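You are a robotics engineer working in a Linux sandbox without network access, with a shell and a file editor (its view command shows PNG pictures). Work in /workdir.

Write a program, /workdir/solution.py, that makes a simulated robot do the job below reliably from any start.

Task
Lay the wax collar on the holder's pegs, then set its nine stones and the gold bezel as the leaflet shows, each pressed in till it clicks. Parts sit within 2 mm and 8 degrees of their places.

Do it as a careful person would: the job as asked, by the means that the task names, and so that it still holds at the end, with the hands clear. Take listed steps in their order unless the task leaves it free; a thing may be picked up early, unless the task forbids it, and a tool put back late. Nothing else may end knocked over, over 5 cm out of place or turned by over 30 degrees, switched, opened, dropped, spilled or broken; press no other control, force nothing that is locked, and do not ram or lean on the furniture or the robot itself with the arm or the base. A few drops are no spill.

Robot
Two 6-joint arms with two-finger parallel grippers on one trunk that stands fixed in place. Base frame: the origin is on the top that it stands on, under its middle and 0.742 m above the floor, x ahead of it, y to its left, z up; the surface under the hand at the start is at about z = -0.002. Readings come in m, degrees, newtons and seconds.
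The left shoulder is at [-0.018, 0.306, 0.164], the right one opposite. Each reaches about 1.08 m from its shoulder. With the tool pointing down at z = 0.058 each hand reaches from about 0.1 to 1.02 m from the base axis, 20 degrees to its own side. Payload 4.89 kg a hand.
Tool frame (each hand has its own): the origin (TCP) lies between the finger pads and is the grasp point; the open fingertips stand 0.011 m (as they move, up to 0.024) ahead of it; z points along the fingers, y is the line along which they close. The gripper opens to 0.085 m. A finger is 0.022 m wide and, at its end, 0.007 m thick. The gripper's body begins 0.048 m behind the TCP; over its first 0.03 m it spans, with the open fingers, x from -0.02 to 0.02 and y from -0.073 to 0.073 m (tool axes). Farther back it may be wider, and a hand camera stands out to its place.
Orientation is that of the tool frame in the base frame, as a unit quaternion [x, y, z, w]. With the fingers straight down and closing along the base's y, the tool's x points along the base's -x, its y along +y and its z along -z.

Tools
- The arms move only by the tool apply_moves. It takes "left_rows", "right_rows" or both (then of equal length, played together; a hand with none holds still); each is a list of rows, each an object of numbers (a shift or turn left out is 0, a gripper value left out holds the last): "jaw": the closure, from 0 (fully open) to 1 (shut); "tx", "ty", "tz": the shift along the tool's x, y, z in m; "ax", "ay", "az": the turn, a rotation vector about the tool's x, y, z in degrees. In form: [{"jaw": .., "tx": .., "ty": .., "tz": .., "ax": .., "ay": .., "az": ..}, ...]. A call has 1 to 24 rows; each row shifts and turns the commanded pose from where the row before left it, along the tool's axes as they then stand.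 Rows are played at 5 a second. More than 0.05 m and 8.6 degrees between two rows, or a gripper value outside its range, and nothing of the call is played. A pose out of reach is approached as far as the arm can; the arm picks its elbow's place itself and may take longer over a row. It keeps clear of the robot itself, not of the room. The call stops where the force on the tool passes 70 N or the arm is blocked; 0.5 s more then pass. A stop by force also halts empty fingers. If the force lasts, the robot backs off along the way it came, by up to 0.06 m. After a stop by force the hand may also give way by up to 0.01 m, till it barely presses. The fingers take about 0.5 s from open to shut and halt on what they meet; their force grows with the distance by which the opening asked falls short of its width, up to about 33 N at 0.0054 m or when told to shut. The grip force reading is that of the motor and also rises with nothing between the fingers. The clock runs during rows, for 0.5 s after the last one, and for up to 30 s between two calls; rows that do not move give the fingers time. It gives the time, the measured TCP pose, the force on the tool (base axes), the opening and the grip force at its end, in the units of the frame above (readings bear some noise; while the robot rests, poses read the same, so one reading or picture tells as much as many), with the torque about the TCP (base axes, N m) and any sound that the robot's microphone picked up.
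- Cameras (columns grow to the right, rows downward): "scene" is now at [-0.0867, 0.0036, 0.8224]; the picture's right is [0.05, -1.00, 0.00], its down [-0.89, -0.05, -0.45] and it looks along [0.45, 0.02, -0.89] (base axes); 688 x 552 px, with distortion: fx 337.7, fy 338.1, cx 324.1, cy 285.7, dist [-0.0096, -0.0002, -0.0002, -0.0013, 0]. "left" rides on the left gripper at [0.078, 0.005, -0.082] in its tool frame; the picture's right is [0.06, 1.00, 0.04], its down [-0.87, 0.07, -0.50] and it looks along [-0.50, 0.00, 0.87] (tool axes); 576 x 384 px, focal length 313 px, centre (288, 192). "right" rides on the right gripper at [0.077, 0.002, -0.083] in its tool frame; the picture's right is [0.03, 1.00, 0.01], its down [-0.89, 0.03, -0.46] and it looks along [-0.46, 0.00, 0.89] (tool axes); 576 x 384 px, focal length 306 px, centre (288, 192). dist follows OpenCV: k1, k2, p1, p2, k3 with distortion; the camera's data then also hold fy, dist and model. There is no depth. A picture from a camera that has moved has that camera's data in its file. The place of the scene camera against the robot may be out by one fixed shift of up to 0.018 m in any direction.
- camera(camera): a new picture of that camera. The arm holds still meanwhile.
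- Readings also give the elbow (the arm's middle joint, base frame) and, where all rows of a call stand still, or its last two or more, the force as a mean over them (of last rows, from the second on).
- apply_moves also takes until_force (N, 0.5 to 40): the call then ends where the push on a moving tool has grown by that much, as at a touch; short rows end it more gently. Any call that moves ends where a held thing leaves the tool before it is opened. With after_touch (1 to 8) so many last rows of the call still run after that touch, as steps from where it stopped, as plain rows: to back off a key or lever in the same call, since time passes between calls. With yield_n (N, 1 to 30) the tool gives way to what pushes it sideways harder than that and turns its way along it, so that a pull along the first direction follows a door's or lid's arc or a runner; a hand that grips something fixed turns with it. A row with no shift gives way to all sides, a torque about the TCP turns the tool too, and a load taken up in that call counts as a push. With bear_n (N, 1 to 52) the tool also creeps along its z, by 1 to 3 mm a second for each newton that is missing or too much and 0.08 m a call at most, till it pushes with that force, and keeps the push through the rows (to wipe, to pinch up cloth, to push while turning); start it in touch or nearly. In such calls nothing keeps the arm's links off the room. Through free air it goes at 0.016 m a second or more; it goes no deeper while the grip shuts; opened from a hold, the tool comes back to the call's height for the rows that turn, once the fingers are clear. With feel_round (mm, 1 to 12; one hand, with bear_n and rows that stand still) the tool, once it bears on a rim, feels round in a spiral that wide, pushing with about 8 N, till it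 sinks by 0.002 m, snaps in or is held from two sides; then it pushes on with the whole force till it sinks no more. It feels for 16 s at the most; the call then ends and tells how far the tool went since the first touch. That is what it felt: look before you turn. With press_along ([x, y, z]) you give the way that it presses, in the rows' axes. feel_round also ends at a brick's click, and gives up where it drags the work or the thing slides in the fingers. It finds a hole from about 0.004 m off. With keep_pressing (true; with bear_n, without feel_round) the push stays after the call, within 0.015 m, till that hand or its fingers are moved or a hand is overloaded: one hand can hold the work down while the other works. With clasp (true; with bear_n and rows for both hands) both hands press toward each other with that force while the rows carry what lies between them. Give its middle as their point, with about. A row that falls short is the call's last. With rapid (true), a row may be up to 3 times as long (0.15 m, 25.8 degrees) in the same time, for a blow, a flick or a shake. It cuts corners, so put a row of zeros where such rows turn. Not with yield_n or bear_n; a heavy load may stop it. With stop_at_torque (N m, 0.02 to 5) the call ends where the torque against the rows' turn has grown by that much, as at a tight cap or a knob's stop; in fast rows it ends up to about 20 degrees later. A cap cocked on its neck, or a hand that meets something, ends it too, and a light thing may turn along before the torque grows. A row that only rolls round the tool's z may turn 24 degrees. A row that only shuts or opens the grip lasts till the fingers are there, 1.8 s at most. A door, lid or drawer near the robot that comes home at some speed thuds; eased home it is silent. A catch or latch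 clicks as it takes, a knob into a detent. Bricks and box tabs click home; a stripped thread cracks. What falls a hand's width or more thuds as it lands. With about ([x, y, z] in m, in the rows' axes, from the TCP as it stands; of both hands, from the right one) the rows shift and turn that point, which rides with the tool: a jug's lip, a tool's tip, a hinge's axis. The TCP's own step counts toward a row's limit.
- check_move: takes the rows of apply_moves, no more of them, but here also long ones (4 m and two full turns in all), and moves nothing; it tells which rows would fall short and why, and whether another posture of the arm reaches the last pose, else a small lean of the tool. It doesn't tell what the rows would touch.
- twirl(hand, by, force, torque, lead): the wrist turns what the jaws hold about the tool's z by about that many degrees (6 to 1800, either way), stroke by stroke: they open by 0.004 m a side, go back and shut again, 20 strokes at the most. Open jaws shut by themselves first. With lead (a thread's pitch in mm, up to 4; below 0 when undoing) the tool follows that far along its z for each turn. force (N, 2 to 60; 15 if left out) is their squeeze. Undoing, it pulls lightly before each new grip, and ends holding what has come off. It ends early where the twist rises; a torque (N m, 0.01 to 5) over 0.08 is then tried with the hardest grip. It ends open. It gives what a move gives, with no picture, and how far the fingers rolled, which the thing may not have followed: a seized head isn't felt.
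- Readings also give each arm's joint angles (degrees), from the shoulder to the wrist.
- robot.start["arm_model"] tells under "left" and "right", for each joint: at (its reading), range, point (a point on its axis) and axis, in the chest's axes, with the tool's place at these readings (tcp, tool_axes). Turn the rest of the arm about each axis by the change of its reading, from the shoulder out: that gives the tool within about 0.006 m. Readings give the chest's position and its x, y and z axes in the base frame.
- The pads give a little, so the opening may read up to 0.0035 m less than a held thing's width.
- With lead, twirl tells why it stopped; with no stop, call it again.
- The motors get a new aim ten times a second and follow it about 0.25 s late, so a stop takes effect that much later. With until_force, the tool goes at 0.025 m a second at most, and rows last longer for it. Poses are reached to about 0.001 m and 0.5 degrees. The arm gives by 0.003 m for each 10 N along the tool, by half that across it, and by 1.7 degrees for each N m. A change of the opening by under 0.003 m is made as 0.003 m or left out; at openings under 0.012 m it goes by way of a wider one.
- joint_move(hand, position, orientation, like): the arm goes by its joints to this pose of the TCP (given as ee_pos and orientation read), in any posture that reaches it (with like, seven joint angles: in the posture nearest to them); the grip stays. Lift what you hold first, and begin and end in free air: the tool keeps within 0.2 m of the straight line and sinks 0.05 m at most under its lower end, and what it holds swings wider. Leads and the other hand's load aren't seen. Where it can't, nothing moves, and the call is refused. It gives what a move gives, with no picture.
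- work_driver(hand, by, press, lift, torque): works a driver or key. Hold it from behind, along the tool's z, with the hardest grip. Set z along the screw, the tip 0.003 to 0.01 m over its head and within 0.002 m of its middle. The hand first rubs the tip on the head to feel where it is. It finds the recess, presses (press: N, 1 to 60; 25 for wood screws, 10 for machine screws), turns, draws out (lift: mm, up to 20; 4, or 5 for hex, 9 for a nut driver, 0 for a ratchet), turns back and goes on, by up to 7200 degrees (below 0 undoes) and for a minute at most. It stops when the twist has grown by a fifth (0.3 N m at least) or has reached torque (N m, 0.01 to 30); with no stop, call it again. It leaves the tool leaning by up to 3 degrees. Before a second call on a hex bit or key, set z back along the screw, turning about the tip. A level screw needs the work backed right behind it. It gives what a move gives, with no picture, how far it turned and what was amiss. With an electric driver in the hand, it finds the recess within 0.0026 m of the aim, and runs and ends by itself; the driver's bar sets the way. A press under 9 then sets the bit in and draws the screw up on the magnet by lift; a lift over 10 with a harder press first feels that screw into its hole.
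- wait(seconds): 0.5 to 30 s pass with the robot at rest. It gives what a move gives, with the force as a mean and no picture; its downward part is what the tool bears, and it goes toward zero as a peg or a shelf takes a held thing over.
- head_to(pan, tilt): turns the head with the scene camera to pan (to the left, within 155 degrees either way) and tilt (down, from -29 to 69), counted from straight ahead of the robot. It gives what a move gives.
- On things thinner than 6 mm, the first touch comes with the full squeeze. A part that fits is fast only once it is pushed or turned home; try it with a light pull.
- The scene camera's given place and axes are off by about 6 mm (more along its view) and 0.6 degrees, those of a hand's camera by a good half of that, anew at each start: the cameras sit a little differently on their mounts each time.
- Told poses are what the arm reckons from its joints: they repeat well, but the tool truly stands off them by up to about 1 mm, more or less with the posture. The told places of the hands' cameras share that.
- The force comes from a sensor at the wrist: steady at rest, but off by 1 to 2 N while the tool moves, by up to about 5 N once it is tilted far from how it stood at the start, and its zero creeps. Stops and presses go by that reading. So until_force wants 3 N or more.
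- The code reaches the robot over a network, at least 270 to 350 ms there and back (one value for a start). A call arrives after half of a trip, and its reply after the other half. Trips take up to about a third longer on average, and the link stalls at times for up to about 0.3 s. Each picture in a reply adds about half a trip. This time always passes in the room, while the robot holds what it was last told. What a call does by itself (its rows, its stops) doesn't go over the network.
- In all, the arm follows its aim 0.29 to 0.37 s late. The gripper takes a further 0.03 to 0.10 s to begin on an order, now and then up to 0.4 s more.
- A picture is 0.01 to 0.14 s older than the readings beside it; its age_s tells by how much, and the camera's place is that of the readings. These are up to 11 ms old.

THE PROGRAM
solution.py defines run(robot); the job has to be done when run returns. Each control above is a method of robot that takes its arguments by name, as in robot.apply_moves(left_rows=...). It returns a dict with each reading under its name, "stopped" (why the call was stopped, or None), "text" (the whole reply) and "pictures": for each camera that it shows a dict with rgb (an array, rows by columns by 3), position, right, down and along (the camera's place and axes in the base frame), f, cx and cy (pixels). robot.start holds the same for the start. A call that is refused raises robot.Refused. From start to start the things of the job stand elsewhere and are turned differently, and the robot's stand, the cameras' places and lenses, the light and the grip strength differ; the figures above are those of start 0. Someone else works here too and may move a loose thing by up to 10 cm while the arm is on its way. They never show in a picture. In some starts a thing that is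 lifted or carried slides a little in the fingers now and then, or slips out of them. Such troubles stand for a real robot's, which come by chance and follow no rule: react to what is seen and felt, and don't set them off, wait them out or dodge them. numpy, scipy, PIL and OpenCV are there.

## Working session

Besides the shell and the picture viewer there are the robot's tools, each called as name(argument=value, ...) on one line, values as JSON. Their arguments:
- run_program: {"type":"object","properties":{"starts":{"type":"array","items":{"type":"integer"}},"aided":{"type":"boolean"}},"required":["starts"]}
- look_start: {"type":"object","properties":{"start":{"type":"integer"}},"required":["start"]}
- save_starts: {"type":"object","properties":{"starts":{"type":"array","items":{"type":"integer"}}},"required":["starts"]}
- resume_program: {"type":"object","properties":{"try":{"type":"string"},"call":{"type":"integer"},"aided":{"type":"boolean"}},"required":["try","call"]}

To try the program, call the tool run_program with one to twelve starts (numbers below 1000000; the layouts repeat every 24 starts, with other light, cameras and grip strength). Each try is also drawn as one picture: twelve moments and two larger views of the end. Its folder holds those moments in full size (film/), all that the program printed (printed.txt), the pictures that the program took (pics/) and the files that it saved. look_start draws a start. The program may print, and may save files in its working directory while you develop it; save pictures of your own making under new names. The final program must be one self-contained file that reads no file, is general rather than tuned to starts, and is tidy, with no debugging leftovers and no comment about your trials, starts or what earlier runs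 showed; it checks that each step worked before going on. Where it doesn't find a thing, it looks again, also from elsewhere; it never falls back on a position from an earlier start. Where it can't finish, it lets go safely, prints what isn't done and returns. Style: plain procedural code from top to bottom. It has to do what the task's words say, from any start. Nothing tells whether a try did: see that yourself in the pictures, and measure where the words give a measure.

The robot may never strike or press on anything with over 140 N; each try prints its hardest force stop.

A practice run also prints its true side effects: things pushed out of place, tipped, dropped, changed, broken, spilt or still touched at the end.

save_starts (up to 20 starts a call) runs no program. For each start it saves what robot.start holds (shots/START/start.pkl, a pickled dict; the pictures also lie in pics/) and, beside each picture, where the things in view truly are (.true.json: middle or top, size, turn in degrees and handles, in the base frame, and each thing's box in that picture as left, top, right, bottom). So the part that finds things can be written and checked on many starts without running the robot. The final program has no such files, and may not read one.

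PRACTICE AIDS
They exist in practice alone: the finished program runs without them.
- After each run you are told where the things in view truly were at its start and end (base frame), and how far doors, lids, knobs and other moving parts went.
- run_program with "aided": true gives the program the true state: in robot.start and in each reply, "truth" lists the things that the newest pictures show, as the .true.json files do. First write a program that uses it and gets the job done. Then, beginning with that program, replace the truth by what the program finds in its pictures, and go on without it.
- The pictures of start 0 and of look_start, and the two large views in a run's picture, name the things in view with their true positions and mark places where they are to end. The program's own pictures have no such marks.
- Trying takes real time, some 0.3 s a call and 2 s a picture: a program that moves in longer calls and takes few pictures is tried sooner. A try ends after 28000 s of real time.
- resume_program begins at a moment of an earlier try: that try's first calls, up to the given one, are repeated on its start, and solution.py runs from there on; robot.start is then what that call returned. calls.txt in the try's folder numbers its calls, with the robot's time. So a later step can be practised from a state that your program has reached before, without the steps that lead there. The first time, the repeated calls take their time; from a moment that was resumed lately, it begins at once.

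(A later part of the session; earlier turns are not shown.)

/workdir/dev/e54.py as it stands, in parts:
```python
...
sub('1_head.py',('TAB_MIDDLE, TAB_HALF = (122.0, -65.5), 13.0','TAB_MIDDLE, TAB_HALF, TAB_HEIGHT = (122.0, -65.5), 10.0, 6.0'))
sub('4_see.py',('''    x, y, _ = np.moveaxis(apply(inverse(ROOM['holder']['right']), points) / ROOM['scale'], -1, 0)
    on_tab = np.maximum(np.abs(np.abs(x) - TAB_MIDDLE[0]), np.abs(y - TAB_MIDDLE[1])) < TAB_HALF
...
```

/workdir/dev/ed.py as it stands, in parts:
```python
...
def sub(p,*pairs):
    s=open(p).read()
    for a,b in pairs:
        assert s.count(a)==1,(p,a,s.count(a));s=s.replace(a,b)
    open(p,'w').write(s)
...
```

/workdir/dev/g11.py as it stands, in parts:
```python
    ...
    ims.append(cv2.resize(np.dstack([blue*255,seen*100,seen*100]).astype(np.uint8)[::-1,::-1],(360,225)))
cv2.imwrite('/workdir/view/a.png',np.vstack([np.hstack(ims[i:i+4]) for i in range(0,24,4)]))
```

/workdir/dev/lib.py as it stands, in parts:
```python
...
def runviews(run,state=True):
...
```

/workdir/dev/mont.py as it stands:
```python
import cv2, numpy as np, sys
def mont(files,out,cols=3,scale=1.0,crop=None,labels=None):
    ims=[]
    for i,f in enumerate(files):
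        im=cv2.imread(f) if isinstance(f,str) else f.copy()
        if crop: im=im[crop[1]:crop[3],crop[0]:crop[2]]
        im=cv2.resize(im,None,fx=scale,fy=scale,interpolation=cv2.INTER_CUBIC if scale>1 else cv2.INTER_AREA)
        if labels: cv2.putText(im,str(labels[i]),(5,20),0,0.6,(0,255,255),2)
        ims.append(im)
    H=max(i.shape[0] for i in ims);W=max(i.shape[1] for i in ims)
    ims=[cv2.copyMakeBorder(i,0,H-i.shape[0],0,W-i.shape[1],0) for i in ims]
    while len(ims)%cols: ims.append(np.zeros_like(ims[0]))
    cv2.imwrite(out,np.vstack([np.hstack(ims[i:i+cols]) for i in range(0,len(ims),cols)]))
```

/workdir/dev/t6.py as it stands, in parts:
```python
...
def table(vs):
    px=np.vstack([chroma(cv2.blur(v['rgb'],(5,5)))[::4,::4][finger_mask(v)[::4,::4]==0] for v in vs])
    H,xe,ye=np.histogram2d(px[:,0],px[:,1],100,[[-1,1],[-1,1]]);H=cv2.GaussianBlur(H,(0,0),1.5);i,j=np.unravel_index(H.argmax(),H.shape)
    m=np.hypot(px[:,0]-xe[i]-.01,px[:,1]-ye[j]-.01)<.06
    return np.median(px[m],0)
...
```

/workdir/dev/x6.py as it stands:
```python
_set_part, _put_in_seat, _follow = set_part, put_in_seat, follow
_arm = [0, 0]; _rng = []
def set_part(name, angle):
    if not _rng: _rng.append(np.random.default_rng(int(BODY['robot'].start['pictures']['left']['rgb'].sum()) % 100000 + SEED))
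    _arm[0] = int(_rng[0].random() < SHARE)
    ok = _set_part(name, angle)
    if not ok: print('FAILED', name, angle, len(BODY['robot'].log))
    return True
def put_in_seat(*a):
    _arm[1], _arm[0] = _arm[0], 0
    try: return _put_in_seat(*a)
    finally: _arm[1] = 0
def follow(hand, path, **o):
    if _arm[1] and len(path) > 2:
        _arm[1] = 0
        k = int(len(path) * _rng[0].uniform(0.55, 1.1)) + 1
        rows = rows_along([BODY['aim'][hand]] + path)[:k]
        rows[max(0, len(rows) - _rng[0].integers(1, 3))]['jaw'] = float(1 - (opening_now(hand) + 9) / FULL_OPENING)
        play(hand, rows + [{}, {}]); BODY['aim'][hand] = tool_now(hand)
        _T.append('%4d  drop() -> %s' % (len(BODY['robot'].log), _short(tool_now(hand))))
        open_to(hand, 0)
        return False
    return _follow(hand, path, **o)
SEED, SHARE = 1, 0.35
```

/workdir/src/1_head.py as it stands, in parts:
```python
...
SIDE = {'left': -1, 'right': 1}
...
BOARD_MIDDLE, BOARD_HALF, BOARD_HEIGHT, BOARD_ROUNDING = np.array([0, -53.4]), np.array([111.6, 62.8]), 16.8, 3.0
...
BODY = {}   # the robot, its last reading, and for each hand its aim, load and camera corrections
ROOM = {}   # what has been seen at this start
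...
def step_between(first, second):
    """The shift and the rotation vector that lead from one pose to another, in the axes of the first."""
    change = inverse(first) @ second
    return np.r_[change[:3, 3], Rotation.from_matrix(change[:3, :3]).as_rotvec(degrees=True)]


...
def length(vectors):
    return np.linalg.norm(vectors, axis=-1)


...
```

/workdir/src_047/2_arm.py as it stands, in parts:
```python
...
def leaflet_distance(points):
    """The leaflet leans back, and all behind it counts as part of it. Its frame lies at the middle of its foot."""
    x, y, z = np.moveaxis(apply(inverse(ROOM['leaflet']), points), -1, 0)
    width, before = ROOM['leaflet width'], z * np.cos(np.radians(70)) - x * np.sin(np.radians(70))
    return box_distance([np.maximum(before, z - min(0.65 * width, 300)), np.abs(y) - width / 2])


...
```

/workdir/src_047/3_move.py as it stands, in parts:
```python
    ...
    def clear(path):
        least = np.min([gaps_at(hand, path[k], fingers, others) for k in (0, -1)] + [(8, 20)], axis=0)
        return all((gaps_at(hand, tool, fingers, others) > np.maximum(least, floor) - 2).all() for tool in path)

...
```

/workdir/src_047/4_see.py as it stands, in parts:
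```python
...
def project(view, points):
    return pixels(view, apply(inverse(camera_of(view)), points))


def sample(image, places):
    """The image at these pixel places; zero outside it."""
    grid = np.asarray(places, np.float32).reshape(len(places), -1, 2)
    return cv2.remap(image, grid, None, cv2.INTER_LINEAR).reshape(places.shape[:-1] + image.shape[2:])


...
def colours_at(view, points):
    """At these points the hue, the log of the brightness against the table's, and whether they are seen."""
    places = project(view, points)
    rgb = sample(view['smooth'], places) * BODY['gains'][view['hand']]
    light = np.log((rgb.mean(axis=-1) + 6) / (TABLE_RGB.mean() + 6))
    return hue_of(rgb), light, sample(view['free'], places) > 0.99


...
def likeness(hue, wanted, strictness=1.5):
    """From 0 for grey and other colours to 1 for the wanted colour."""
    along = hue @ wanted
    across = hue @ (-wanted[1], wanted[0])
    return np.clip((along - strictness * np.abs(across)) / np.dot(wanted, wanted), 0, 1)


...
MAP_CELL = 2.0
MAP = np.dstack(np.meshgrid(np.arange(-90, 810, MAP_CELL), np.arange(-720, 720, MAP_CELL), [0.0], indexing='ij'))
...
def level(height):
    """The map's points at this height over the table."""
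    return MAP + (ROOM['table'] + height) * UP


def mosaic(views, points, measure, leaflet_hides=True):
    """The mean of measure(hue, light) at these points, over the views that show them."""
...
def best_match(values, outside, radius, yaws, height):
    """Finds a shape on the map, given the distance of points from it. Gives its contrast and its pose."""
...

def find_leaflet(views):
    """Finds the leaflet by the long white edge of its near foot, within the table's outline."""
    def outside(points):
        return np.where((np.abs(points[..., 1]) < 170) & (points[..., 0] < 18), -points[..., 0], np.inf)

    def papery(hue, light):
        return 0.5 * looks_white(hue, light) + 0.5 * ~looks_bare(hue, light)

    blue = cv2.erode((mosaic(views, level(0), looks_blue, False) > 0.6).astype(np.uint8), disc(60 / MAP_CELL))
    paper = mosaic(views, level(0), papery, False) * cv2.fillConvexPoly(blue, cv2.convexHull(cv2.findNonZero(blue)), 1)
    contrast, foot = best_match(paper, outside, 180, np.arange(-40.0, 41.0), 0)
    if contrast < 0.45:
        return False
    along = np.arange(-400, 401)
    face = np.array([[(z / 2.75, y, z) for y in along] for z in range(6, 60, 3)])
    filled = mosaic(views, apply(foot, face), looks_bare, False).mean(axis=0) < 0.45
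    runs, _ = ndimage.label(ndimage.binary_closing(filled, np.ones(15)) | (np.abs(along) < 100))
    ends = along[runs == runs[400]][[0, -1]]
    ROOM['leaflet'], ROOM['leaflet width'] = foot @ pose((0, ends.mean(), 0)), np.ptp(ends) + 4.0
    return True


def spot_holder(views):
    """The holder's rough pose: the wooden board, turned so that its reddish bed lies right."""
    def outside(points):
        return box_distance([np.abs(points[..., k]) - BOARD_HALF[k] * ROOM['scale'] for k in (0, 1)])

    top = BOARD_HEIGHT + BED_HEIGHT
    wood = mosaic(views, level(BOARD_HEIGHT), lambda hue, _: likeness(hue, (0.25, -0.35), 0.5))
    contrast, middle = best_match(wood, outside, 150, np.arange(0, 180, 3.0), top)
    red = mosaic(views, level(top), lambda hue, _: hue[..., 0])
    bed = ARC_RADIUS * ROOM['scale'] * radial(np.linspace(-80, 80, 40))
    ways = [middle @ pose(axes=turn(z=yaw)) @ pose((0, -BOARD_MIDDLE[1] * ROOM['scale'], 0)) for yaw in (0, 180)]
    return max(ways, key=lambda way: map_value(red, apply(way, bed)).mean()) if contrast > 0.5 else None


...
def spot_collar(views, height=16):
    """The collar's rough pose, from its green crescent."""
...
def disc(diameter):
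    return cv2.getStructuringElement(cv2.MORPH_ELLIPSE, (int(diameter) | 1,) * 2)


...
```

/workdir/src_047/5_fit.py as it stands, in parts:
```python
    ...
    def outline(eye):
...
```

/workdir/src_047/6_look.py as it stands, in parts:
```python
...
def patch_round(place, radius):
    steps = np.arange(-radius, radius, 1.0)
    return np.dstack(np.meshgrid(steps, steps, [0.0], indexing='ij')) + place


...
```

```bash
cd /workdir/dev && python dig.py -a 047_start154 047_start149; grep -n "line" ../runs/047_start135/printed.txt | head -20; cat wrap.py; cat lib.py
```

```text
== /workdir/runs/047_start154
33 measure_ l .14 s0.98 801.2 446.2 25.0 y-79.3 .13 s0.96 801.7 446.1 18.6 y-81.5 .14 s0.90 796.4 445.5 22.4 y-81.8
== /workdir/runs/047_start149
33 measure_ l .94 s1.00 360.8 51.9 27.0 y-93.7
52 measure_ r .93 s1.00 360.9 51.4 27.3 y-93.7
75 lay_coll < locr .92 .92 taker .93 h-1.9 light carryr .92 h2.8 locr .91 .91
113 large oval 0.00 [R f.95 .93 take<-0.4 0.0 27.6> .94 h-3.1 seat SLID1.3 .83 h1.4 *SNAP
137 gold bezel 0.00 [R f.77 take<-0.3 -0.0 26.4> .97 h-4.5 seat .74 h1.2 p top h0.7 p !LOST170
171 square 20.20 [R f.97 .97 take<0.1 0.0 27.6> .87 h-3.3 seat .82 h1.9 p
197 square -20.20 [R f.97 .97 take<-9.2 0.0 27.8> .84 h-3.9 PUTDOWN h3.6 [R f.89 .89 take<0.1 0.0 27.3> .87 h-3.5 seat-FAIL X DROP239
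240 lay_coll < locr .87 .87 [- [R f.94 .94 take<-0.2 -0.0 27.7> .82 h-3.3 seat .85 h1.5 p
281 small oval 37.45 [R f.76 take<8.9 0.0 27.8> .50 h-3.6 PUTDOWN h3.8 [R f.88 .88 take<-0.0 -0.0 27.8> .75 h-2.3 seat-FAIL X !LOST321 [R f.86 .85 take<0.3 0.0 27.3> .74 h-2.3 seat .96 h2.4 p
348 small oval -37.4 [L f.96 .95 take<0.4 -0.0 27.3> .88 h-3.3 seat .67 h1.8 p
375 round 53.70 [L f.96 take<-0.4 -0.0 27.5> .90 h-2.9 seat-FAIL X DROP394 [- [L f.90 take<-8.1 0.0 19.8>t16 .81 h-2.6 PUTDOWN h2.0 [L f.87/T88 take<-11.0 0.0 20.3>t88 .87 h-2.4 PUTDOWN h1.9 [L f.86 .85 take<0.1 -0.0 27.5> .83 h-3.0 seat .61 h1.8 p
477 round -53.70 [L f.90 .90 take<0.0 0.0 27.9> .75 h-3.3 seat-FAIL X !LOST494 [- [L f.91 .91 take<0.1 -0.0 28.0> .80 h-2.9 seat .88 h1.2 p
530 small round 68.8 [L f.90 take<0.3 -0.0 28.0> .87 h-3.5 seat .97 h2.9 FEEL *SNAP
555 small round -68. [L f.90 .90 take<0.0 0.0 27.6> .85 h-3.4 seat .99 h0.3 *SNAP
4:  File "solution.py", line 1655, in call

# ======== development wrapper
import pickle as _pickle, traceback as _tb, time as _time
_run = run
class _Proxy:
    def __init__(s, r): s.r = r; s.Refused = r.Refused; s.start = r.start; s.log = [('start', {}, s.strip(r.start))]
    def strip(s, rep):
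        rep = dict(rep); rep['pictures'] = {k: {a: b for a, b in p.items() if a != 'rgb'} for k, p in rep.get('pictures', {}).items()}; return rep
    def __getattr__(s, name):
        def call(**kw):
            try: rep = getattr(s.r, name)(**kw)
            except s.Refused as e:
                s.log.append((name, kw, 'refused: %s' % e)); print('REFUSED', name, str(e)[:150]); raise
            s.log.append((name, kw, s.strip(rep))); return rep
        return call
_T = []
def _short(v):
    if isinstance(v, np.ndarray):
        if v.shape == (4, 4): return '<%.1f %.1f %.1f y%.1f t%.1f>' % (*v[:3, 3], yaw_of(v), min(tilt_of(v), 180 - tilt_of(v)))
        return str(v.round(2).tolist()) if v.size < 14 else '[..]'
    if isinstance(v, dict): return 'view' if 'rgb' in v else '{' + ' '.join('%s:%s' % (k, _short(x)) for k, x in v.items() if k != 'mount' or abs(x - np.eye(4)).max() > 0) + '}'
    if isinstance(v, (list, tuple)): return '(' + ' '.join(map(_short, v)) + ')' if len(v) < 7 else '(%d)' % len(v)
    if isinstance(v, (float, np.floating)): return '%.2f' % v
    return getattr(v, '__name__', str(v))
_depth = [0]
def _trace(name):
    f = globals().get(name)
    if f is None: return
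    def g(*a, **k):
        if name == 'fit_outline' and _T and 'locate_part(' in _T[-1] and '->' not in _T[-1]: return f(*a, **k)
        i = len(_T); rb = BODY.get('robot')
        _T.append('%4d %s%s(%s)' % (len(rb.log) if rb else 0, ' ' * _depth[0], name, ' '.join([_short(x) for x in (a[:3] if name == 'fit_outline' else a[:2] if name == 'travel' else a)] + ['%s=%s' % (q, _short(x)) for q, x in k.items() if q != 'pivot']))); _depth[0] += 1
        try: r = f(*a, **k)
        except Exception as e:
            if not hasattr(e, 'shown'): e.shown = print(_tb.format_exc()[-500:])
            raise
        finally: _depth[0] -= 1
        _T[i] += ' -> ' + _short(r)
        if a and isinstance(a[0], str) and a[0] in SIDE and name in _MOVES:
            h = a[0]; R = BODY['reading']
            _T[i] += ' | %s F%s op%.1f g%.1f %s %s' % (_short(tool_now(h)), R[h + '_ft_force'], opening_now(h), R[h + '_gripper_force'], R.get('heard') or '', (R['stopped'] or '')[27:75])
        return r
    globals()[name] = g
_MOVES = ('travel', 'glide', 'open_to', 'feel_for_seat', 'push')
for _n in _MOVES + TRACED: _trace(_n)
def run(robot):
    p = _Proxy(robot); t0 = _time.process_time()
    try: _run(p)
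    except Exception: print(_tb.format_exc()[-900:])
    _pickle.dump(p.log, open('log.pkl', 'wb')); open('trace.txt', 'w').write('\n'.join(_T) + '\n')
    _pickle.dump(({k: v for k, v in ROOM.items()}, {k: v for k, v in BODY.items() if k != 'robot'}), open('state.pkl', 'wb'))
    if 'truth' in robot.start:
        T = robot.camera(camera='scene').get('truth') or []; bad = []; worst = [0, 0, 0]
        try: look_at('left', apply(ROOM['holder']['left'], (0, -55, 0)), 260, 0, 15); T += p.log[-1][2].get('truth') or []
        except Exception as e: print(e)
        for nm, an in STEPS if 'collar' in ROOM else []:
            S = seat_of('left', an); ts = [t for t in T if t['name'] == ('beaded bezel' if 'bezel' in nm else nm)]
            t = min(ts, key=lambda t: length(np.array(t['centre'][:2]) * 1e3 - S[:2, 3])) if ts else None
            e = [length(np.array(t['centre'][:2]) * 1e3 - S[:2, 3]), abs(t['foot_top_z'][0] * 1e3 - S[2, 3]), t['tilt']] if t else [99, 99, 99]
            if (np.array(e) > (2.6, 1.9, 3)).any(): bad.append((nm, an, np.round(e).tolist()))
            else: worst = np.maximum(worst, e)
        print('VERDICT', 'no collar' if 'collar' not in ROOM else bad[:3] or 'ok', np.round(worst, 1))
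    print('calls', len(p.log), 'pictures', sum(l[0] == 'camera' for l in p.log), 'snaps', sum(isinstance(l[2], dict) and 'snap' in str(l[2].get('heard')) for l in p.log), 'clock', BODY['reading']['clock'], 'cpu %.0f' % (_time.process_time() - t0))
import pickle,time,glob,sys,os,json
for _f in sorted(glob.glob('/workdir/src/[0-9]_*.py')): exec(compile(open(_f).read(),_f,'exec'))
np.set_printoptions(suppress=True,linewidth=220,precision=2)
sys.path.insert(0,'/workdir/dev')
from mont import mont
def tl(st,c): return pose(np.array(st[c+'_ee_pos'])*1e3,Rotation.from_quat(st[c+'_orientation']).as_matrix())
def reset():
    BODY.clear();ROOM.clear()
    BODY.update({'mount':{h:np.eye(4) for h in SIDE},'gains':{}});ROOM.update(table=-4.,scale=1.03,set={})
def oldviews(run):
    V=[]
    for tag,c,r,st in pickle.load(open(f'/workdir/runs/{run}/log.pkl','rb')):
        if tag=='start' or c=='scene': continue
        v=view_of(c,r['pictures'][c],tl(st,c),st[c+'_opening']*1e3,tl(st,OTHER[c]));v['tag']=tag;v['truth']=r.get('truth');V.append(v)
    return V
def runname(s): return f'006_start{s}' if s<12 else f'007_start{s}'
def survey_of(s):
    reset();V=oldviews(runname(s))[:8]
    for h in SIDE: BODY['gains'][h]=white_balance([v for v in V if v['hand']==h])
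    return V
def truths(s):
    T={}
    for tag,c,r,st in pickle.load(open(f'/workdir/runs/{runname(s)}/log.pkl','rb')):
        for t in r.get('truth',[]): T[t['name']+str(t['centre'])]=t
    return list(T.values())
def bgr(v): return v['rgb'][...,::-1].astype(np.uint8).copy()
def cell(p): return tuple(((np.array(p)[:2]-MAP[0,0,:2])/MAP_CELL).round().astype(int)[::-1].tolist())
def runlog(run):
    """the logged calls of a run, with their pictures put back"""
    d=glob.glob(f'/workdir/runs/{run}')[0];L=pickle.load(open(d+'/log.pkl','rb'))
    files=sorted((f for f in glob.glob(d+'/pics/*.png') if not os.path.basename(f).startswith('000')),key=lambda f:int(os.path.basename(f).split('_')[0]))
    for l,f in zip([l for l in L if l[0]=='camera'],files):
        assert l[1]['camera'] in f
        l[2]['pictures'][l[1]['camera']]['rgb']=cv2.imread(f)[...,::-1].copy()
    return L
def runviews(run,state=True):
    reset();L=runlog(run);V=[];st=L[0][2]
    if state:
        r,b=pickle.load(open(glob.glob(f'/workdir/runs/{run}')[0]+'/state.pkl','rb'));ROOM.update(r);BODY.update(b)
    for i,(n,kw,r) in enumerate(L):
        if n=='apply_moves' and isinstance(r,dict): st=r
        if n=='camera':
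            c=kw['camera'];v=view_of(c,r['pictures'][c],tl(st,c),st[c+'_opening']*1e3,tl(st,OTHER[c]));v['n']=i;v['truth']=r.get('truth');V.append(v)
    if state and 'wood' not in BODY:
        BODY['wood']={};ROOM['corner']=table_corner()
        for h in SIDE:
            C=[colours_at(v,apply(ROOM['holder'][h],patch_round((0,-30,-BED_HEIGHT),25))) for v in V[8:20] if v['hand']==h]
            BODY['wood'][h]=np.median(np.vstack([a[b] for a,_,b in C]),axis=0)
    return V
def overlay(v,outline,P,half=45,z=6,reach=2):
    tc=inverse(camera_of(v))@P@np.diag([ROOM['scale']]*3+[1])
    pts,edges,nn,sharp=match_outline(v,outline,tc,reach);p=pixels(v,apply(tc,pts))
    c=project(v,apply(P,(0,0,5))).round().astype(int)-half
    im=cv2.warpAffine(bgr(v),np.array([[z,0,-z*c[0]],[0,z,-z*c[1]]],float),(2*half*z,)*2,flags=cv2.INTER_CUBIC)
    for a,e,s in zip(p,edges,sharp):
        cv2.circle(im,tuple(((a-c)*z).round().astype(int).tolist()),2,(0,255,255),-1);cv2.circle(im,tuple(((e-c)*z).round().astype(int).tolist()),2,(0,255,0) if s else (0,0,255),-1)
    return im
def state(run):
    reset();r,b=pickle.load(open(glob.glob(f'/workdir/runs/{run}')[0]+'/state.pkl','rb'));ROOM.update(r);BODY.update(b)
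def why(h,T,op=0):
    f=np.vstack(finger_boxes(op));UN=['base']*5+['shoulder']*4+['upper']*11+['elbow']*4;LN=['fore']*10+['w1']*5+['w2']*4+['w3']*3+['hand']*3+['cam']*2+['finger']*len(f)
    if arm_balls(h,T) is None: return 'unreachable',posture_of(h,T).round().tolist()
    b=np.vstack([*arm_balls(h,T),np.c_[apply(T,f),np.zeros(len(f))]]);out=['body %.0f'%body_gap(h,T,f,rest_of_body(h,tool_of(OTHER[h],PARKED)))]
    for n,d in (('wall',wall_distance(b[:,:3])),('leaf',leaflet_distance(b[:,:3])),('holder',holder_distance(b[:,:3],h))):
        d=d-b[:,3];out.append('%s %.0f %s'%(n,d.min(),(UN+LN)[d.argmin()]))
    return ', '.join(out),posture_of(h,T).round().astype(int).tolist()
```

View /workdir/runs/047_start154/film.png

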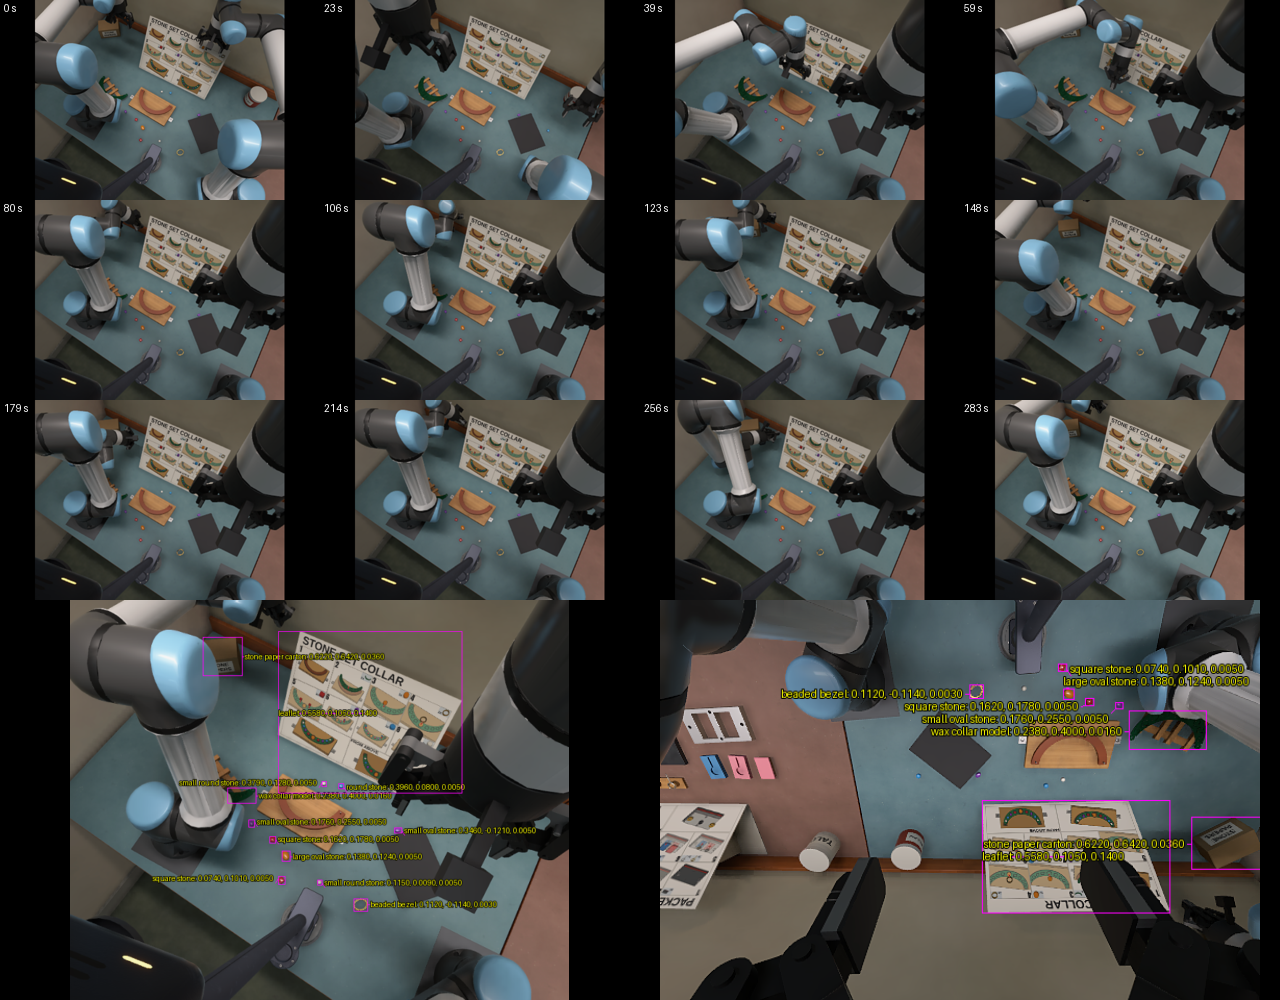

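```bash
cd /workdir/dev && cat > z1.py <<'E'
from lib import *
V=runviews(sys.argv[1]);V=V[:8];ROOM['table']=-4.;ROOM['scale']=1.03
print(BODY['gains'],ROOM['leaflet'][:3,3],ROOM['leaflet width'])
wood = mosaic(V, level(BOARD_HEIGHT), lambda hue, _: likeness(hue, (0.25, -0.35), 0.5))
rgb=np.zeros(MAP.shape);c=np.zeros(MAP.shape[:2])
for v in V:
    p=project(v,level(17));s=sample(v['free'],p)>.99;rgb+=sample(v['rgb'],p)*BODY['gains'][v['hand']]*s[...,None];c+=s
rgb=(rgb/np.maximum(c,1)[...,None]).clip(0,255)[...,::-1].astype(np.uint8)
cv2.imwrite('/workdir/view/a.png',np.vstack([rgb[::-1,::-1],cv2.cvtColor((wood*255).astype(np.uint8),cv2.COLOR_GRAY2BGR)[::-1,::-1]]))
for v in V:
    h,l,s=colours_at(v,patch_round((290,110,17),15)); print(v['hand'],np.median(h[s],axis=0) if s.any() else None)
E
python z1.py 047_start154; grep -n -B12 "REFUSED\|drop()" ../runs/047_start135/trace.txt | tail -5 | cut -c1-160; tail -12 ../runs/047_start135/trace.txt | cut -c1-140
```

```text
{'left': array([1.15, 1.02, 1.13], dtype=float32), 'right': array([1.  , 0.97, 1.02], dtype=float32)} [458.86 106.08  -4.  ] 462.0
right [ 0.3  -0.38]
right None
right None
right [ 0.3  -0.38]
left [ 0.35 -0.31]
left [ 0.34 -0.32]
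left [ 0.35 -0.32]
left [ 0.34 -0.3 ]
425- 371   open_to(right 0) -> None | <403.5 -365.9 34.0 y120.2 t0.2> F[1.1, -0.4, 0.3] op13.2 g77.2  
426- 372   glide(right <403.4 -366.1 55.6 y120.0 t0.0> 8.00) -> True | <403.5 -366.0 55.4 y120.2 t0.2> F[1.1, 0.2, 0.4] op13.2 g78.3  
427- 373  put_in_seat(right round stone 53.70 <0.1 0.0 28.2 y-59.8 t0.2>) -> False
428- 373   travel(right <334.8 -157.8 78.6 y148.3 t0.2>) -> False | <382.6 -247.3 90.4 y135.6 t0.1> F[0.6, -0.7, 0.3] op0.0 g62.3  
429: 375  drop() -> <382.5 -247.2 90.5 y135.6 t0.1>
 469    glide(right <339.2 -536.4 17.3 y120.0 t0.0> 1.50 until_force=3) -> False | <339.1 -536.1 24.2 y120.1 t0.2> F[1.2, 0.9, 1.6] op19.9 g
 470   height_error(right round stone <339.2 -536.4 -0.3 y-180.0 t0.0>) -> 0.83
 470   glide(right <339.2 -536.4 28.1 y120.0 t0.0> 5.00) -> True | <340.1 -536.0 28.3 y120.1 t0.2> F[1.1, 0.7, 0.6] op19.9 g0.1  
 471   open_to(right 0) -> None | <340.0 -536.0 28.2 y120.2 t0.3> F[1.0, 1.3, 1.1] op13.2 g77.8  
 472   glide(right <340.1 -535.9 50.2 y120.0 t0.0> 8.00) -> True | <339.5 -535.9 49.4 y120.2 t0.3> F[1.2, 0.2, 0.9] op13.2 g78.2  
 473  put_in_seat(right round stone -53.70 <-0.1 0.0 27.7 y-59.8 t0.3>)
 473   travel(right <323.0 -11.6 78.1 y40.9 t0.3>)
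 475 lower_until_touch(right <339.9 -535.9 49.7 y120.1 t0.0> 49.06) -> -21.60
 475  glide(right <339.9 -535.9 0.6 y120.1 t0.0> 1.50 until_force=3) -> False | <339.6 -536.9 28.1 y120.2 t0.3> F[1.1, 0.3, 2.0] op13.2 g77.
 476 open_to(right 19.20) -> None | <339.6 -536.8 28.1 y120.2 t0.3> F[0.8, 0.3, 1.5] op18.8 g0.1  
 477 glide(right <339.7 -536.5 58.1 y120.1 t0.1> 8.00) -> True | <339.5 -536.3 58.6 y120.2 t0.3> F[0.6, 0.7, 0.0] op18.8 g0.0  
 478 travel(right <99.4 -130.2 700.0 y-0.0 t0.0>) -> True | <99.6 -129.3 700.3 y-0.0 t0.3> F[1.3, 0.1, 0.8] op18.8 g0.0  
```

View /workdir/view/a.png

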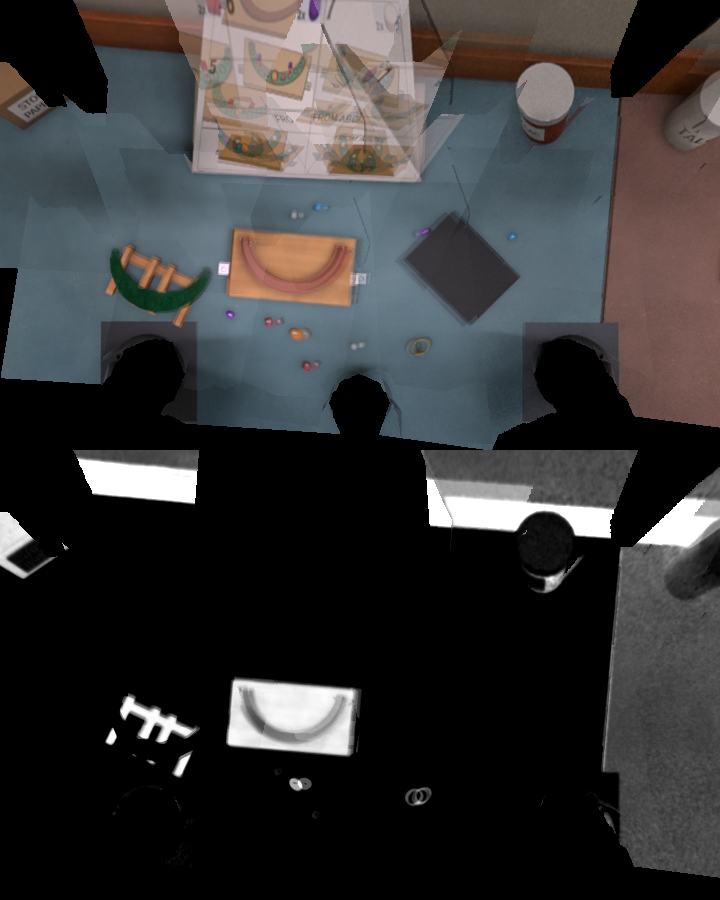

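```bash
cd /workdir/dev && sed -i 's/k = int(len(path) \* _rng\[0\].uniform(0.55, 1.1)) + 1/k = min(22, int(len(path) * _rng[0].uniform(0.55, 1.1)) + 1)/' x6.py && cat ed.py && ls ../runs | sed 's/_start.*//' | uniq -c | tr '\n' ' '; ls ../runs/047_start149/film; df -h /workdir | tail -1; cat x4.py x5.py x7.py x8.py | head -80
```

```text
import os;os.chdir('/workdir/src')
def sub(p,*pairs):
    s=open(p).read()
    for a,b in pairs:
        assert s.count(a)==1,(p,a,s.count(a));s=s.replace(a,b)
    open(p,'w').write(s)
def between(p,a,b,new):
    s=open(p).read();i=s.index(a);j=s.index(b,i) if b else len(s);open(p,'w').write(s[:i]+new+s[j:])
      1 003       1 004       3 005      12 006      12 007       1 008       1 009       1 010       1 011       1 012       1 013       1 014       1 015       1 016       1 017       1 018       1 019       1 020       4 021       1 022       2 023       6 024       1 026       8 027      10 028       1 029       1 030       1 031       1 032       1 033      10 034       1 035      12 036       1 037       2 038       2 039       1 040       1 041       8 042      12 043      10 044      10 045      10 046      10 047 00_0s.png
01_46s.png
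02_85s.png
03_134s.png
04_203s.png
05_283s.png
06_396s.png
07_546s.png
08_751s.png
09_885s.png
10_1039s.png
11_1152s.png
/dev/vda        252G  9.7G   72G  12% /
_set_part, _part_grips = set_part, part_grips
def true_tilt(place):
    t = min(BODY['robot'].log[[i for i, l in enumerate(BODY['robot'].log) if l[0] == 'camera'][-1]][2]['truth'], key=lambda t: length(np.array(t['centre']) * 1e3 - place))
    return t['tilt']
_yaw = [None]
def part_grips(*a):
    return [g for g in _part_grips(*a) if _yaw[0] is None or abs(wrapped(yaw_of(g) - _yaw[0])) < 20]
def set_part(name, angle):
    if abs(BODY['robot'].start['left_ee_pos'][1] + 0.0285) > 0.002 or abs(BODY['robot'].start['left_ee_pos'][0] - 0.474) > 0.002: return _set_part(name, angle)
    if angle < 0: return True
    for k in range({'gold bezel': 1, 'square stone': 2, 'round stone': 2, 'small oval stone': 1}.get(name, 0)):
        hand, lying, above = find_part(name)
        mid = apply(lying, middle_of(name))
        print(name, len(BODY['robot'].log), 'true tilt', true_tilt(mid), 'seen %.0f z %.1f' % (tilt_of(lying), lying[2, 3]))
        lie = turned_over(name, lying)
        if tilt_of(lying) > 30:
            _yaw[0] = np.degrees(np.arctan2(-lying[1, 2], -lying[0, 2])) + 180
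            lie = pose(mid, turn(z=_yaw[0]) @ turn(y=180)) @ pose(-middle_of(name))
        lie = raised(lie, lowest_of(name, lying) - lowest_of(name, lie))
        grip = take_part(hand, name, lie, above); _yaw[0] = None
        if grip is not None and name in ('square stone', 'round stone'):
            c = apply(grip, middle_of(name)); grip = pose(c, turn(y=90)) @ pose(-c) @ grip
        ROOM['sightings'][name].append((9.0, put_down(hand, name, grip) if grip is not None else mid))
    print(name, 'real from', len(BODY['robot'].log))
    return _set_part(name, angle) or True
def run(robot):
    import time
    BODY.update(robot=robot, reading=robot.start)
    for k in range(30):
        r = robot.apply_moves(left_rows=[dict(tz=0.003)] * 4 if k == 0 else [dict(tz=0.0005)]); z = r['left_ee_pos'][2]; a = (r['clock'], r.get('heard'), z, r['left_ft_force'][2])
        time.sleep(8)
        r = robot.apply_moves(left_rows=[{}]); print(a, r['clock'], r.get('heard'), r['left_ee_pos'][2], r['left_ft_force'][2])
        if r['left_ee_pos'][2] < robot.start['left_ee_pos'][2] - 0.0014: break
def run(robot):
    BODY.update(robot=robot, reading=robot.start, sounds=[], load=[]); h = 'left'
    BODY['aim'] = {k: tool_now(k) for k in SIDE}
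    T0 = tool_now(h); at = T0[:3, 3].copy(); z0 = at[2]
    def stone():
        t = min((t for t in robot.camera(camera=h)['truth'] if t['name'] == 'small round stone'), key=lambda t: length((np.array(t['centre']) * 1e3 - at)[:2]))
        return np.array(t['centre']) * 1e3, t['tilt']
    for k, (mode, dz) in enumerate([('two', 0), ('one', -1), ('one', 0)] * 3 + [('two', 1), ('one', 1)] * 2):
        if k:
            open_to(h, 18); glide(h, pose((*at[:2], z0 + 20), T0[:3, :3])); glide(h, pose((*at[:2], z0 - 3), T0[:3, :3]), 5.0); glide(h, pose((*at[:2], z0 + dz), T0[:3, :3]), 5.0)
        z = tool_now(h)[2, 3]; mid = ''
        if mode == 'two':
            open_to(h, 9.2); mid = (round(opening_now(h), 1), reading(h, 'gripper_force'))
        open_to(h, 0); res = (round(opening_now(h), 1), reading(h, 'gripper_force'), bool(BODY['reading']['stopped']))
        open_to(h, 18); glide(h, raised(tool_now(h), 25))
        p, tilt = stone(); print(mode, round(z, 1), mid, res, (p - at)[:2].round(), p[2], tilt); at = p
        if tilt > 5 or p[2] < 8: break
def run(robot):
    BODY.update(robot=robot, reading=robot.start, sounds=[], load=[]); h = 'right'
    BODY['aim'] = {k: tool_now(k) for k in SIDE}
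    import re
    for op in (22, 14):
     open_to(h, op)
     for yaw, pitch in ((13, 52), (43, 52), (43, 35), (73, 52), (223, -35)):
        out = ''
        for z in (100, 60, 30, 15, 11, 8, 5, 2, -1, -4, -8):
            T = pose((139.8, -345.7, z), pointing_down(yaw, pitch)) @ pose((8 * np.sign(pitch), 0, -fingertip(15)))
            Q = [pose(d * np.array([.73, .68, 0])) @ T for d in range(33, -13, -3)]
            P = [tool_now(h)] + swung(h, posture_of(h, tool_now(h)), posture_of(h, Q[0]), 40)
            P = [P[j] for j in np.linspace(0, len(P) - 1, 8).round().astype(int)] + Q
            t = robot.check_move(right_rows=rows_along(P))['text']
            m = re.search(r'row ([\d, ]+) \(row', t); bad = [int(a) for a in m[1].split(',')] if m else []
            bad = [33 - 3 * (b - 8) for b in bad if b >= 8]
            out += ' %d:%s' % (z, '%d..%d' % (bad[0], bad[-1]) if bad else 'ok')
        print(op, yaw, pitch, out)
```

View /workdir/runs/047_start149/film.png

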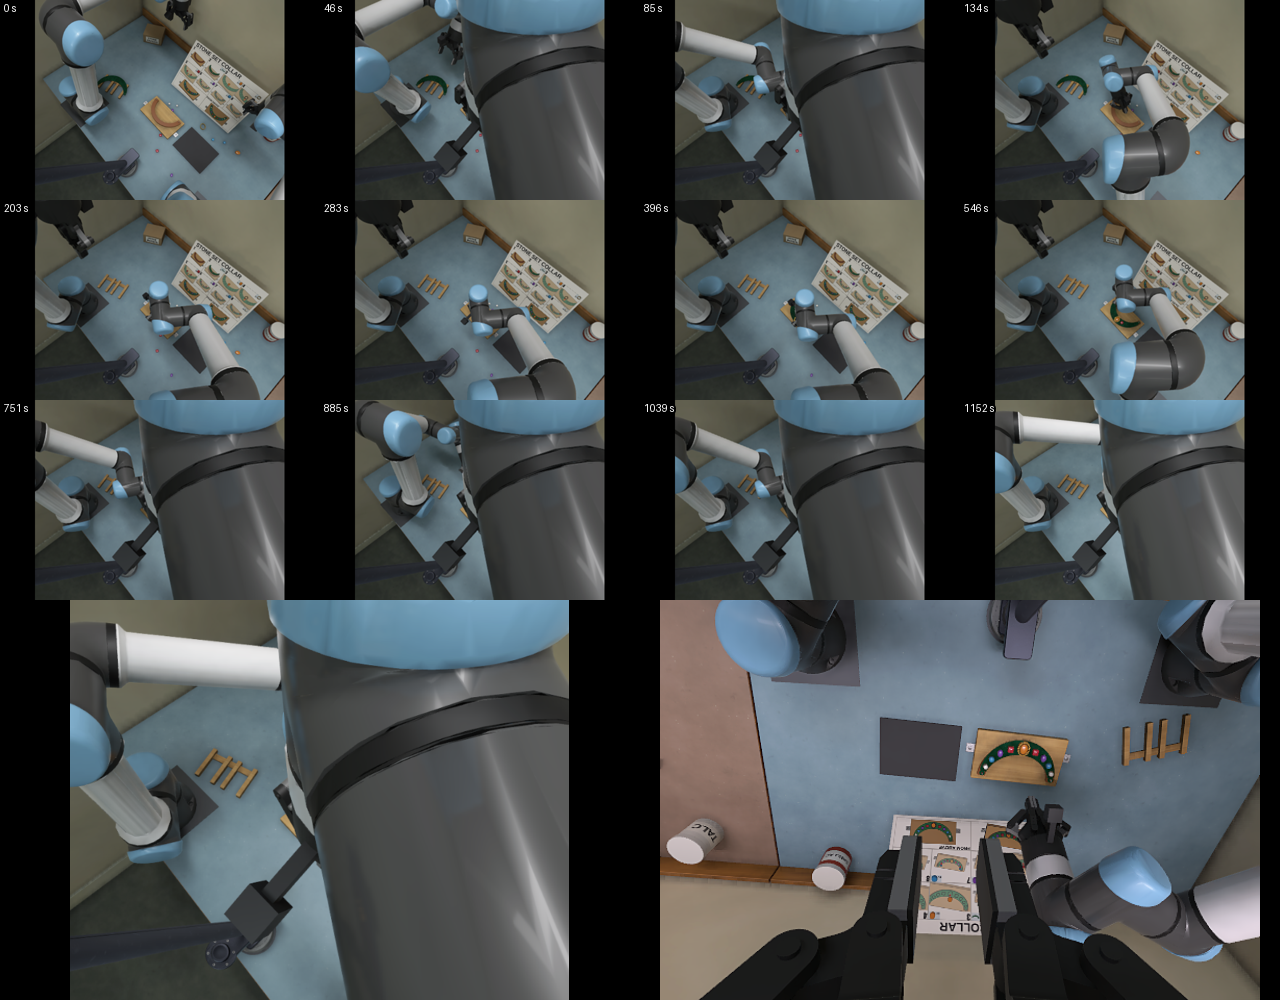

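```bash
cd /workdir/dev && cat > e55.py <<'E'
from ed import *
sub('4_see.py',
('''def find_leaflet(views):
    """Finds the leaflet by the long white edge of its near foot, within the table's outline."""
''','''def table_outline(views):
    """A mask of the map that is 1 within the outline of the blue table."""
    blue = cv2.erode((mosaic(views, level(0), looks_blue, False) > 0.6).astype(np.uint8), disc(60 / MAP_CELL))
    return cv2.fillConvexPoly(blue, cv2.convexHull(cv2.findNonZero(blue)), 1)


def find_leaflet(views):
    """Finds the leaflet by the long white edge of its near foot."""
'''),
('''    blue = cv2.erode((mosaic(views, level(0), looks_blue, False) > 0.6).astype(np.uint8), disc(60 / MAP_CELL))
    paper = mosaic(views, level(0), papery, False) * cv2.fillConvexPoly(blue, cv2.convexHull(cv2.findNonZero(blue)), 1)
''','''    paper = mosaic(views, level(0), papery, False) * table_outline(views)
'''),
('''    contrast, middle = best_match(wood, outside, 150,''','''    contrast, middle = best_match(wood * table_outline(views), outside, 150,'''))
E
python e55.py && cat > z2.py <<'E'
from lib import *
import lib
R=[]
def bm(values, outside, radius, yaws, height):
    c,p=_bm(values,outside,radius,yaws,height)
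    v2=values*(length(MAP[...,:2]-p[:2,3])>(radius if radius<170 else 260)).astype(np.float32)
    c2,p2=_bm(v2,outside,radius,yaws[::3],height);R.append((c,c2,p,p2));return c,p
_bm=lib.best_match;lib.best_match=bm
runs=[os.path.basename(d) for d in sorted(glob.glob('/workdir/runs/04[2-7]_*')+glob.glob('/workdir/runs/03[46]_*'))][int(sys.argv[1])::2]
for run in runs:
    try: V=runviews(run)[:8]
    except Exception as e: print(run,'skip',e);continue
    H=ROOM['holder']['left'];ROOM['table']=-4.;ROOM['scale']=1.03;R.clear()
    for h in SIDE: BODY['mount'][h]=np.eye(4)
    find_leaflet(V);h=spot_holder(V);c=spot_collar(V)
    print(run,' | '.join('%.2f %.2f'%r[:2] for r in R),'w%.0f'%ROOM['leaflet width'],step_between(H,h)[[0,1,5]].round(),R[2][3][:2,3],flush=True)
E
(python z2.py 0 > a.txt & python z2.py 1 > b.txt; wait); cat a.txt b.txt | wc -l; cat a.txt b.txt | grep -v skip > c.txt; for k in 2 5 8; do sort -n -k$k c.txt | head -3; echo; done;  for k in 3 6 9; do sort -rn -k$k c.txt | head -3; echo; done; grep 154 c.txt
```

```text
6
034_start13 0.74 0.21 | 0.69 0.19 | 0.82 0.07 w404 [-4. -2.  2.] [ -90. -100.]
034_start16 0.74 0.16 | 0.79 0.30 | 0.70 0.09 w449 [ 0.  1. -0.] [  8. 334.]
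034_start21 0.76 0.20 | 0.70 0.19 | 0.72 0.09 w442 [ 1. -1. -1.] [-88. 100.]

034_start13 0.74 0.21 | 0.69 0.19 | 0.82 0.07 w404 [-4. -2.  2.] [ -90. -100.]
034_start21 0.76 0.20 | 0.70 0.19 | 0.72 0.09 w442 [ 1. -1. -1.] [-88. 100.]
034_start18 0.85 0.20 | 0.71 0.17 | 0.63 0.07 w418 [ 1. -5. -0.] [ 34. 372.]

034_start18 0.85 0.20 | 0.71 0.17 | 0.63 0.07 w418 [ 1. -5. -0.] [ 34. 372.]
034_start16 0.74 0.16 | 0.79 0.30 | 0.70 0.09 w449 [ 0.  1. -0.] [  8. 334.]
034_start23 0.87 0.17 | 0.88 0.20 | 0.70 0.02 w412 [ 4.  2. -1.] [  0. 638.]

034_start13 0.74 0.21 | 0.69 0.19 | 0.82 0.07 w404 [-4. -2.  2.] [ -90. -100.]
034_start21 0.76 0.20 | 0.70 0.19 | 0.72 0.09 w442 [ 1. -1. -1.] [-88. 100.]
034_start18 0.85 0.20 | 0.71 0.17 | 0.63 0.07 w418 [ 1. -5. -0.] [ 34. 372.]

034_start16 0.74 0.16 | 0.79 0.30 | 0.70 0.09 w449 [ 0.  1. -0.] [  8. 334.]
034_start23 0.87 0.17 | 0.88 0.20 | 0.70 0.02 w412 [ 4.  2. -1.] [  0. 638.]
034_start21 0.76 0.20 | 0.70 0.19 | 0.72 0.09 w442 [ 1. -1. -1.] [-88. 100.]

034_start21 0.76 0.20 | 0.70 0.19 | 0.72 0.09 w442 [ 1. -1. -1.] [-88. 100.]
034_start16 0.74 0.16 | 0.79 0.30 | 0.70 0.09 w449 [ 0.  1. -0.] [  8. 334.]
034_start18 0.85 0.20 | 0.71 0.17 | 0.63 0.07 w418 [ 1. -5. -0.] [ 34. 372.]
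Traceback (most recent call last):
  File "/workdir/dev/z2.py", line 13, in <module>
    H=ROOM['holder']['left'];ROOM['table']=-4.;ROOM['scale']=1.03;R.clear()
      ~~~~^^^^^^^^^^
KeyError: 'holder'
```

```bash
cd /workdir/dev && sed -i "s/H=ROOM\['holder'\]\['left'\];/H=ROOM.get('holder',{'left':np.eye(4)})['left'];/" z2.py && (python z2.py 0 > a.txt & python z2.py 1 > b.txt; wait); cat a.txt b.txt | wc -l; cat a.txt b.txt | grep -v skip > c.txt; for k in 2 5 8; do sort -n -k$k c.txt | head -2; echo; done;  for k in 3 6 9; do sort -rn -k$k c.txt | head -2; echo; done; grep 154 c.txt; sed 's/.*w[0-9]* \[\([^]]*\)\].*/\1/' c.txt | awk '{if ($1*$1+$2*$2>64 || $3*$3>16) print NR,$0}'
```

```text
6
034_start13 0.74 0.21 | 0.69 0.19 | 0.82 0.07 w404 [-4. -2.  2.] [ -90. -100.]
034_start16 0.74 0.16 | 0.79 0.30 | 0.70 0.09 w449 [ 0.  1. -0.] [  8. 334.]

034_start13 0.74 0.21 | 0.69 0.19 | 0.82 0.07 w404 [-4. -2.  2.] [ -90. -100.]
034_start21 0.76 0.20 | 0.70 0.19 | 0.72 0.09 w442 [ 1. -1. -1.] [-88. 100.]

034_start18 0.85 0.20 | 0.71 0.17 | 0.63 0.07 w418 [ 1. -5. -0.] [ 34. 372.]
034_start16 0.74 0.16 | 0.79 0.30 | 0.70 0.09 w449 [ 0.  1. -0.] [  8. 334.]

034_start13 0.74 0.21 | 0.69 0.19 | 0.82 0.07 w404 [-4. -2.  2.] [ -90. -100.]
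034_start21 0.76 0.20 | 0.70 0.19 | 0.72 0.09 w442 [ 1. -1. -1.] [-88. 100.]

034_start16 0.74 0.16 | 0.79 0.30 | 0.70 0.09 w449 [ 0.  1. -0.] [  8. 334.]
034_start23 0.87 0.17 | 0.88 0.20 | 0.70 0.02 w412 [ 4.  2. -1.] [  0. 638.]

034_start21 0.76 0.20 | 0.70 0.19 | 0.72 0.09 w442 [ 1. -1. -1.] [-88. 100.]
034_start16 0.74 0.16 | 0.79 0.30 | 0.70 0.09 w449 [ 0.  1. -0.] [  8. 334.]
Traceback (most recent call last):
  File "/workdir/dev/z2.py", line 15, in <module>
    find_leaflet(V);h=spot_holder(V);c=spot_collar(V)
    ~~~~~~~~~~~~^^^
  File "/workdir/src/4_see.py", line 163, in find_leaflet
    paper = mosaic(views, level(0), papery, False) * table_outline(views)
                                                     ~~~~~~~~~~~~~^^^^^^^
  File "/workdir/src/4_see.py", line 151, in table_outline
    blue = cv2.erode((mosaic(views, level(0), looks_blue, False) > 0.6).astype(np.uint8), disc(60 / MAP_CELL))
cv2.error: OpenCV(4.12.0) :-1: error: (-5:Bad argument) in function 'erode'
> Overload resolution failed:
>  - src is not a numpy array, neither a scalar
>  - Expected Ptr<cv::UMat> for argument 'src'
```

```bash
cd /workdir/dev && sed -i "s/    H=ROOM.get/    if len(V)<8: continue\n    H=ROOM.get/" z2.py && (python z2.py 0 > a.txt & python z2.py 1 > b.txt; wait); cat a.txt b.txt | wc -l; cat a.txt b.txt | grep -v skip > c.txt; for k in 2 5 8; do sort -n -k$k c.txt | head -2; echo; done;  for k in 3 6 9; do sort -rn -k$k c.txt | head -2; echo; done; grep 154 c.txt; sed 's/.*w[0-9]* \[\([^]]*\)\].*/\1/' c.txt | awk '{if ($1*$1+$2*$2>64 || $3*$3>16) print NR,$0}'
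```

```text
Shell command timed out.
Tool interaction exceeded 880.0 seconds.
```

```bash

```

```text
(no output)
```

```bash
cd /workdir/dev; pgrep -fa z2.py; wc -l a.txt b.txt; free -m | head -2; tail -2 a.txt b.txt
```

```text
  1 a.txt
  1 b.txt
  2 total
               total        used        free      shared  buff/cache   available
Mem:            3983         291        3774          13          83        3692tail: option used in invalid context -- 2
```

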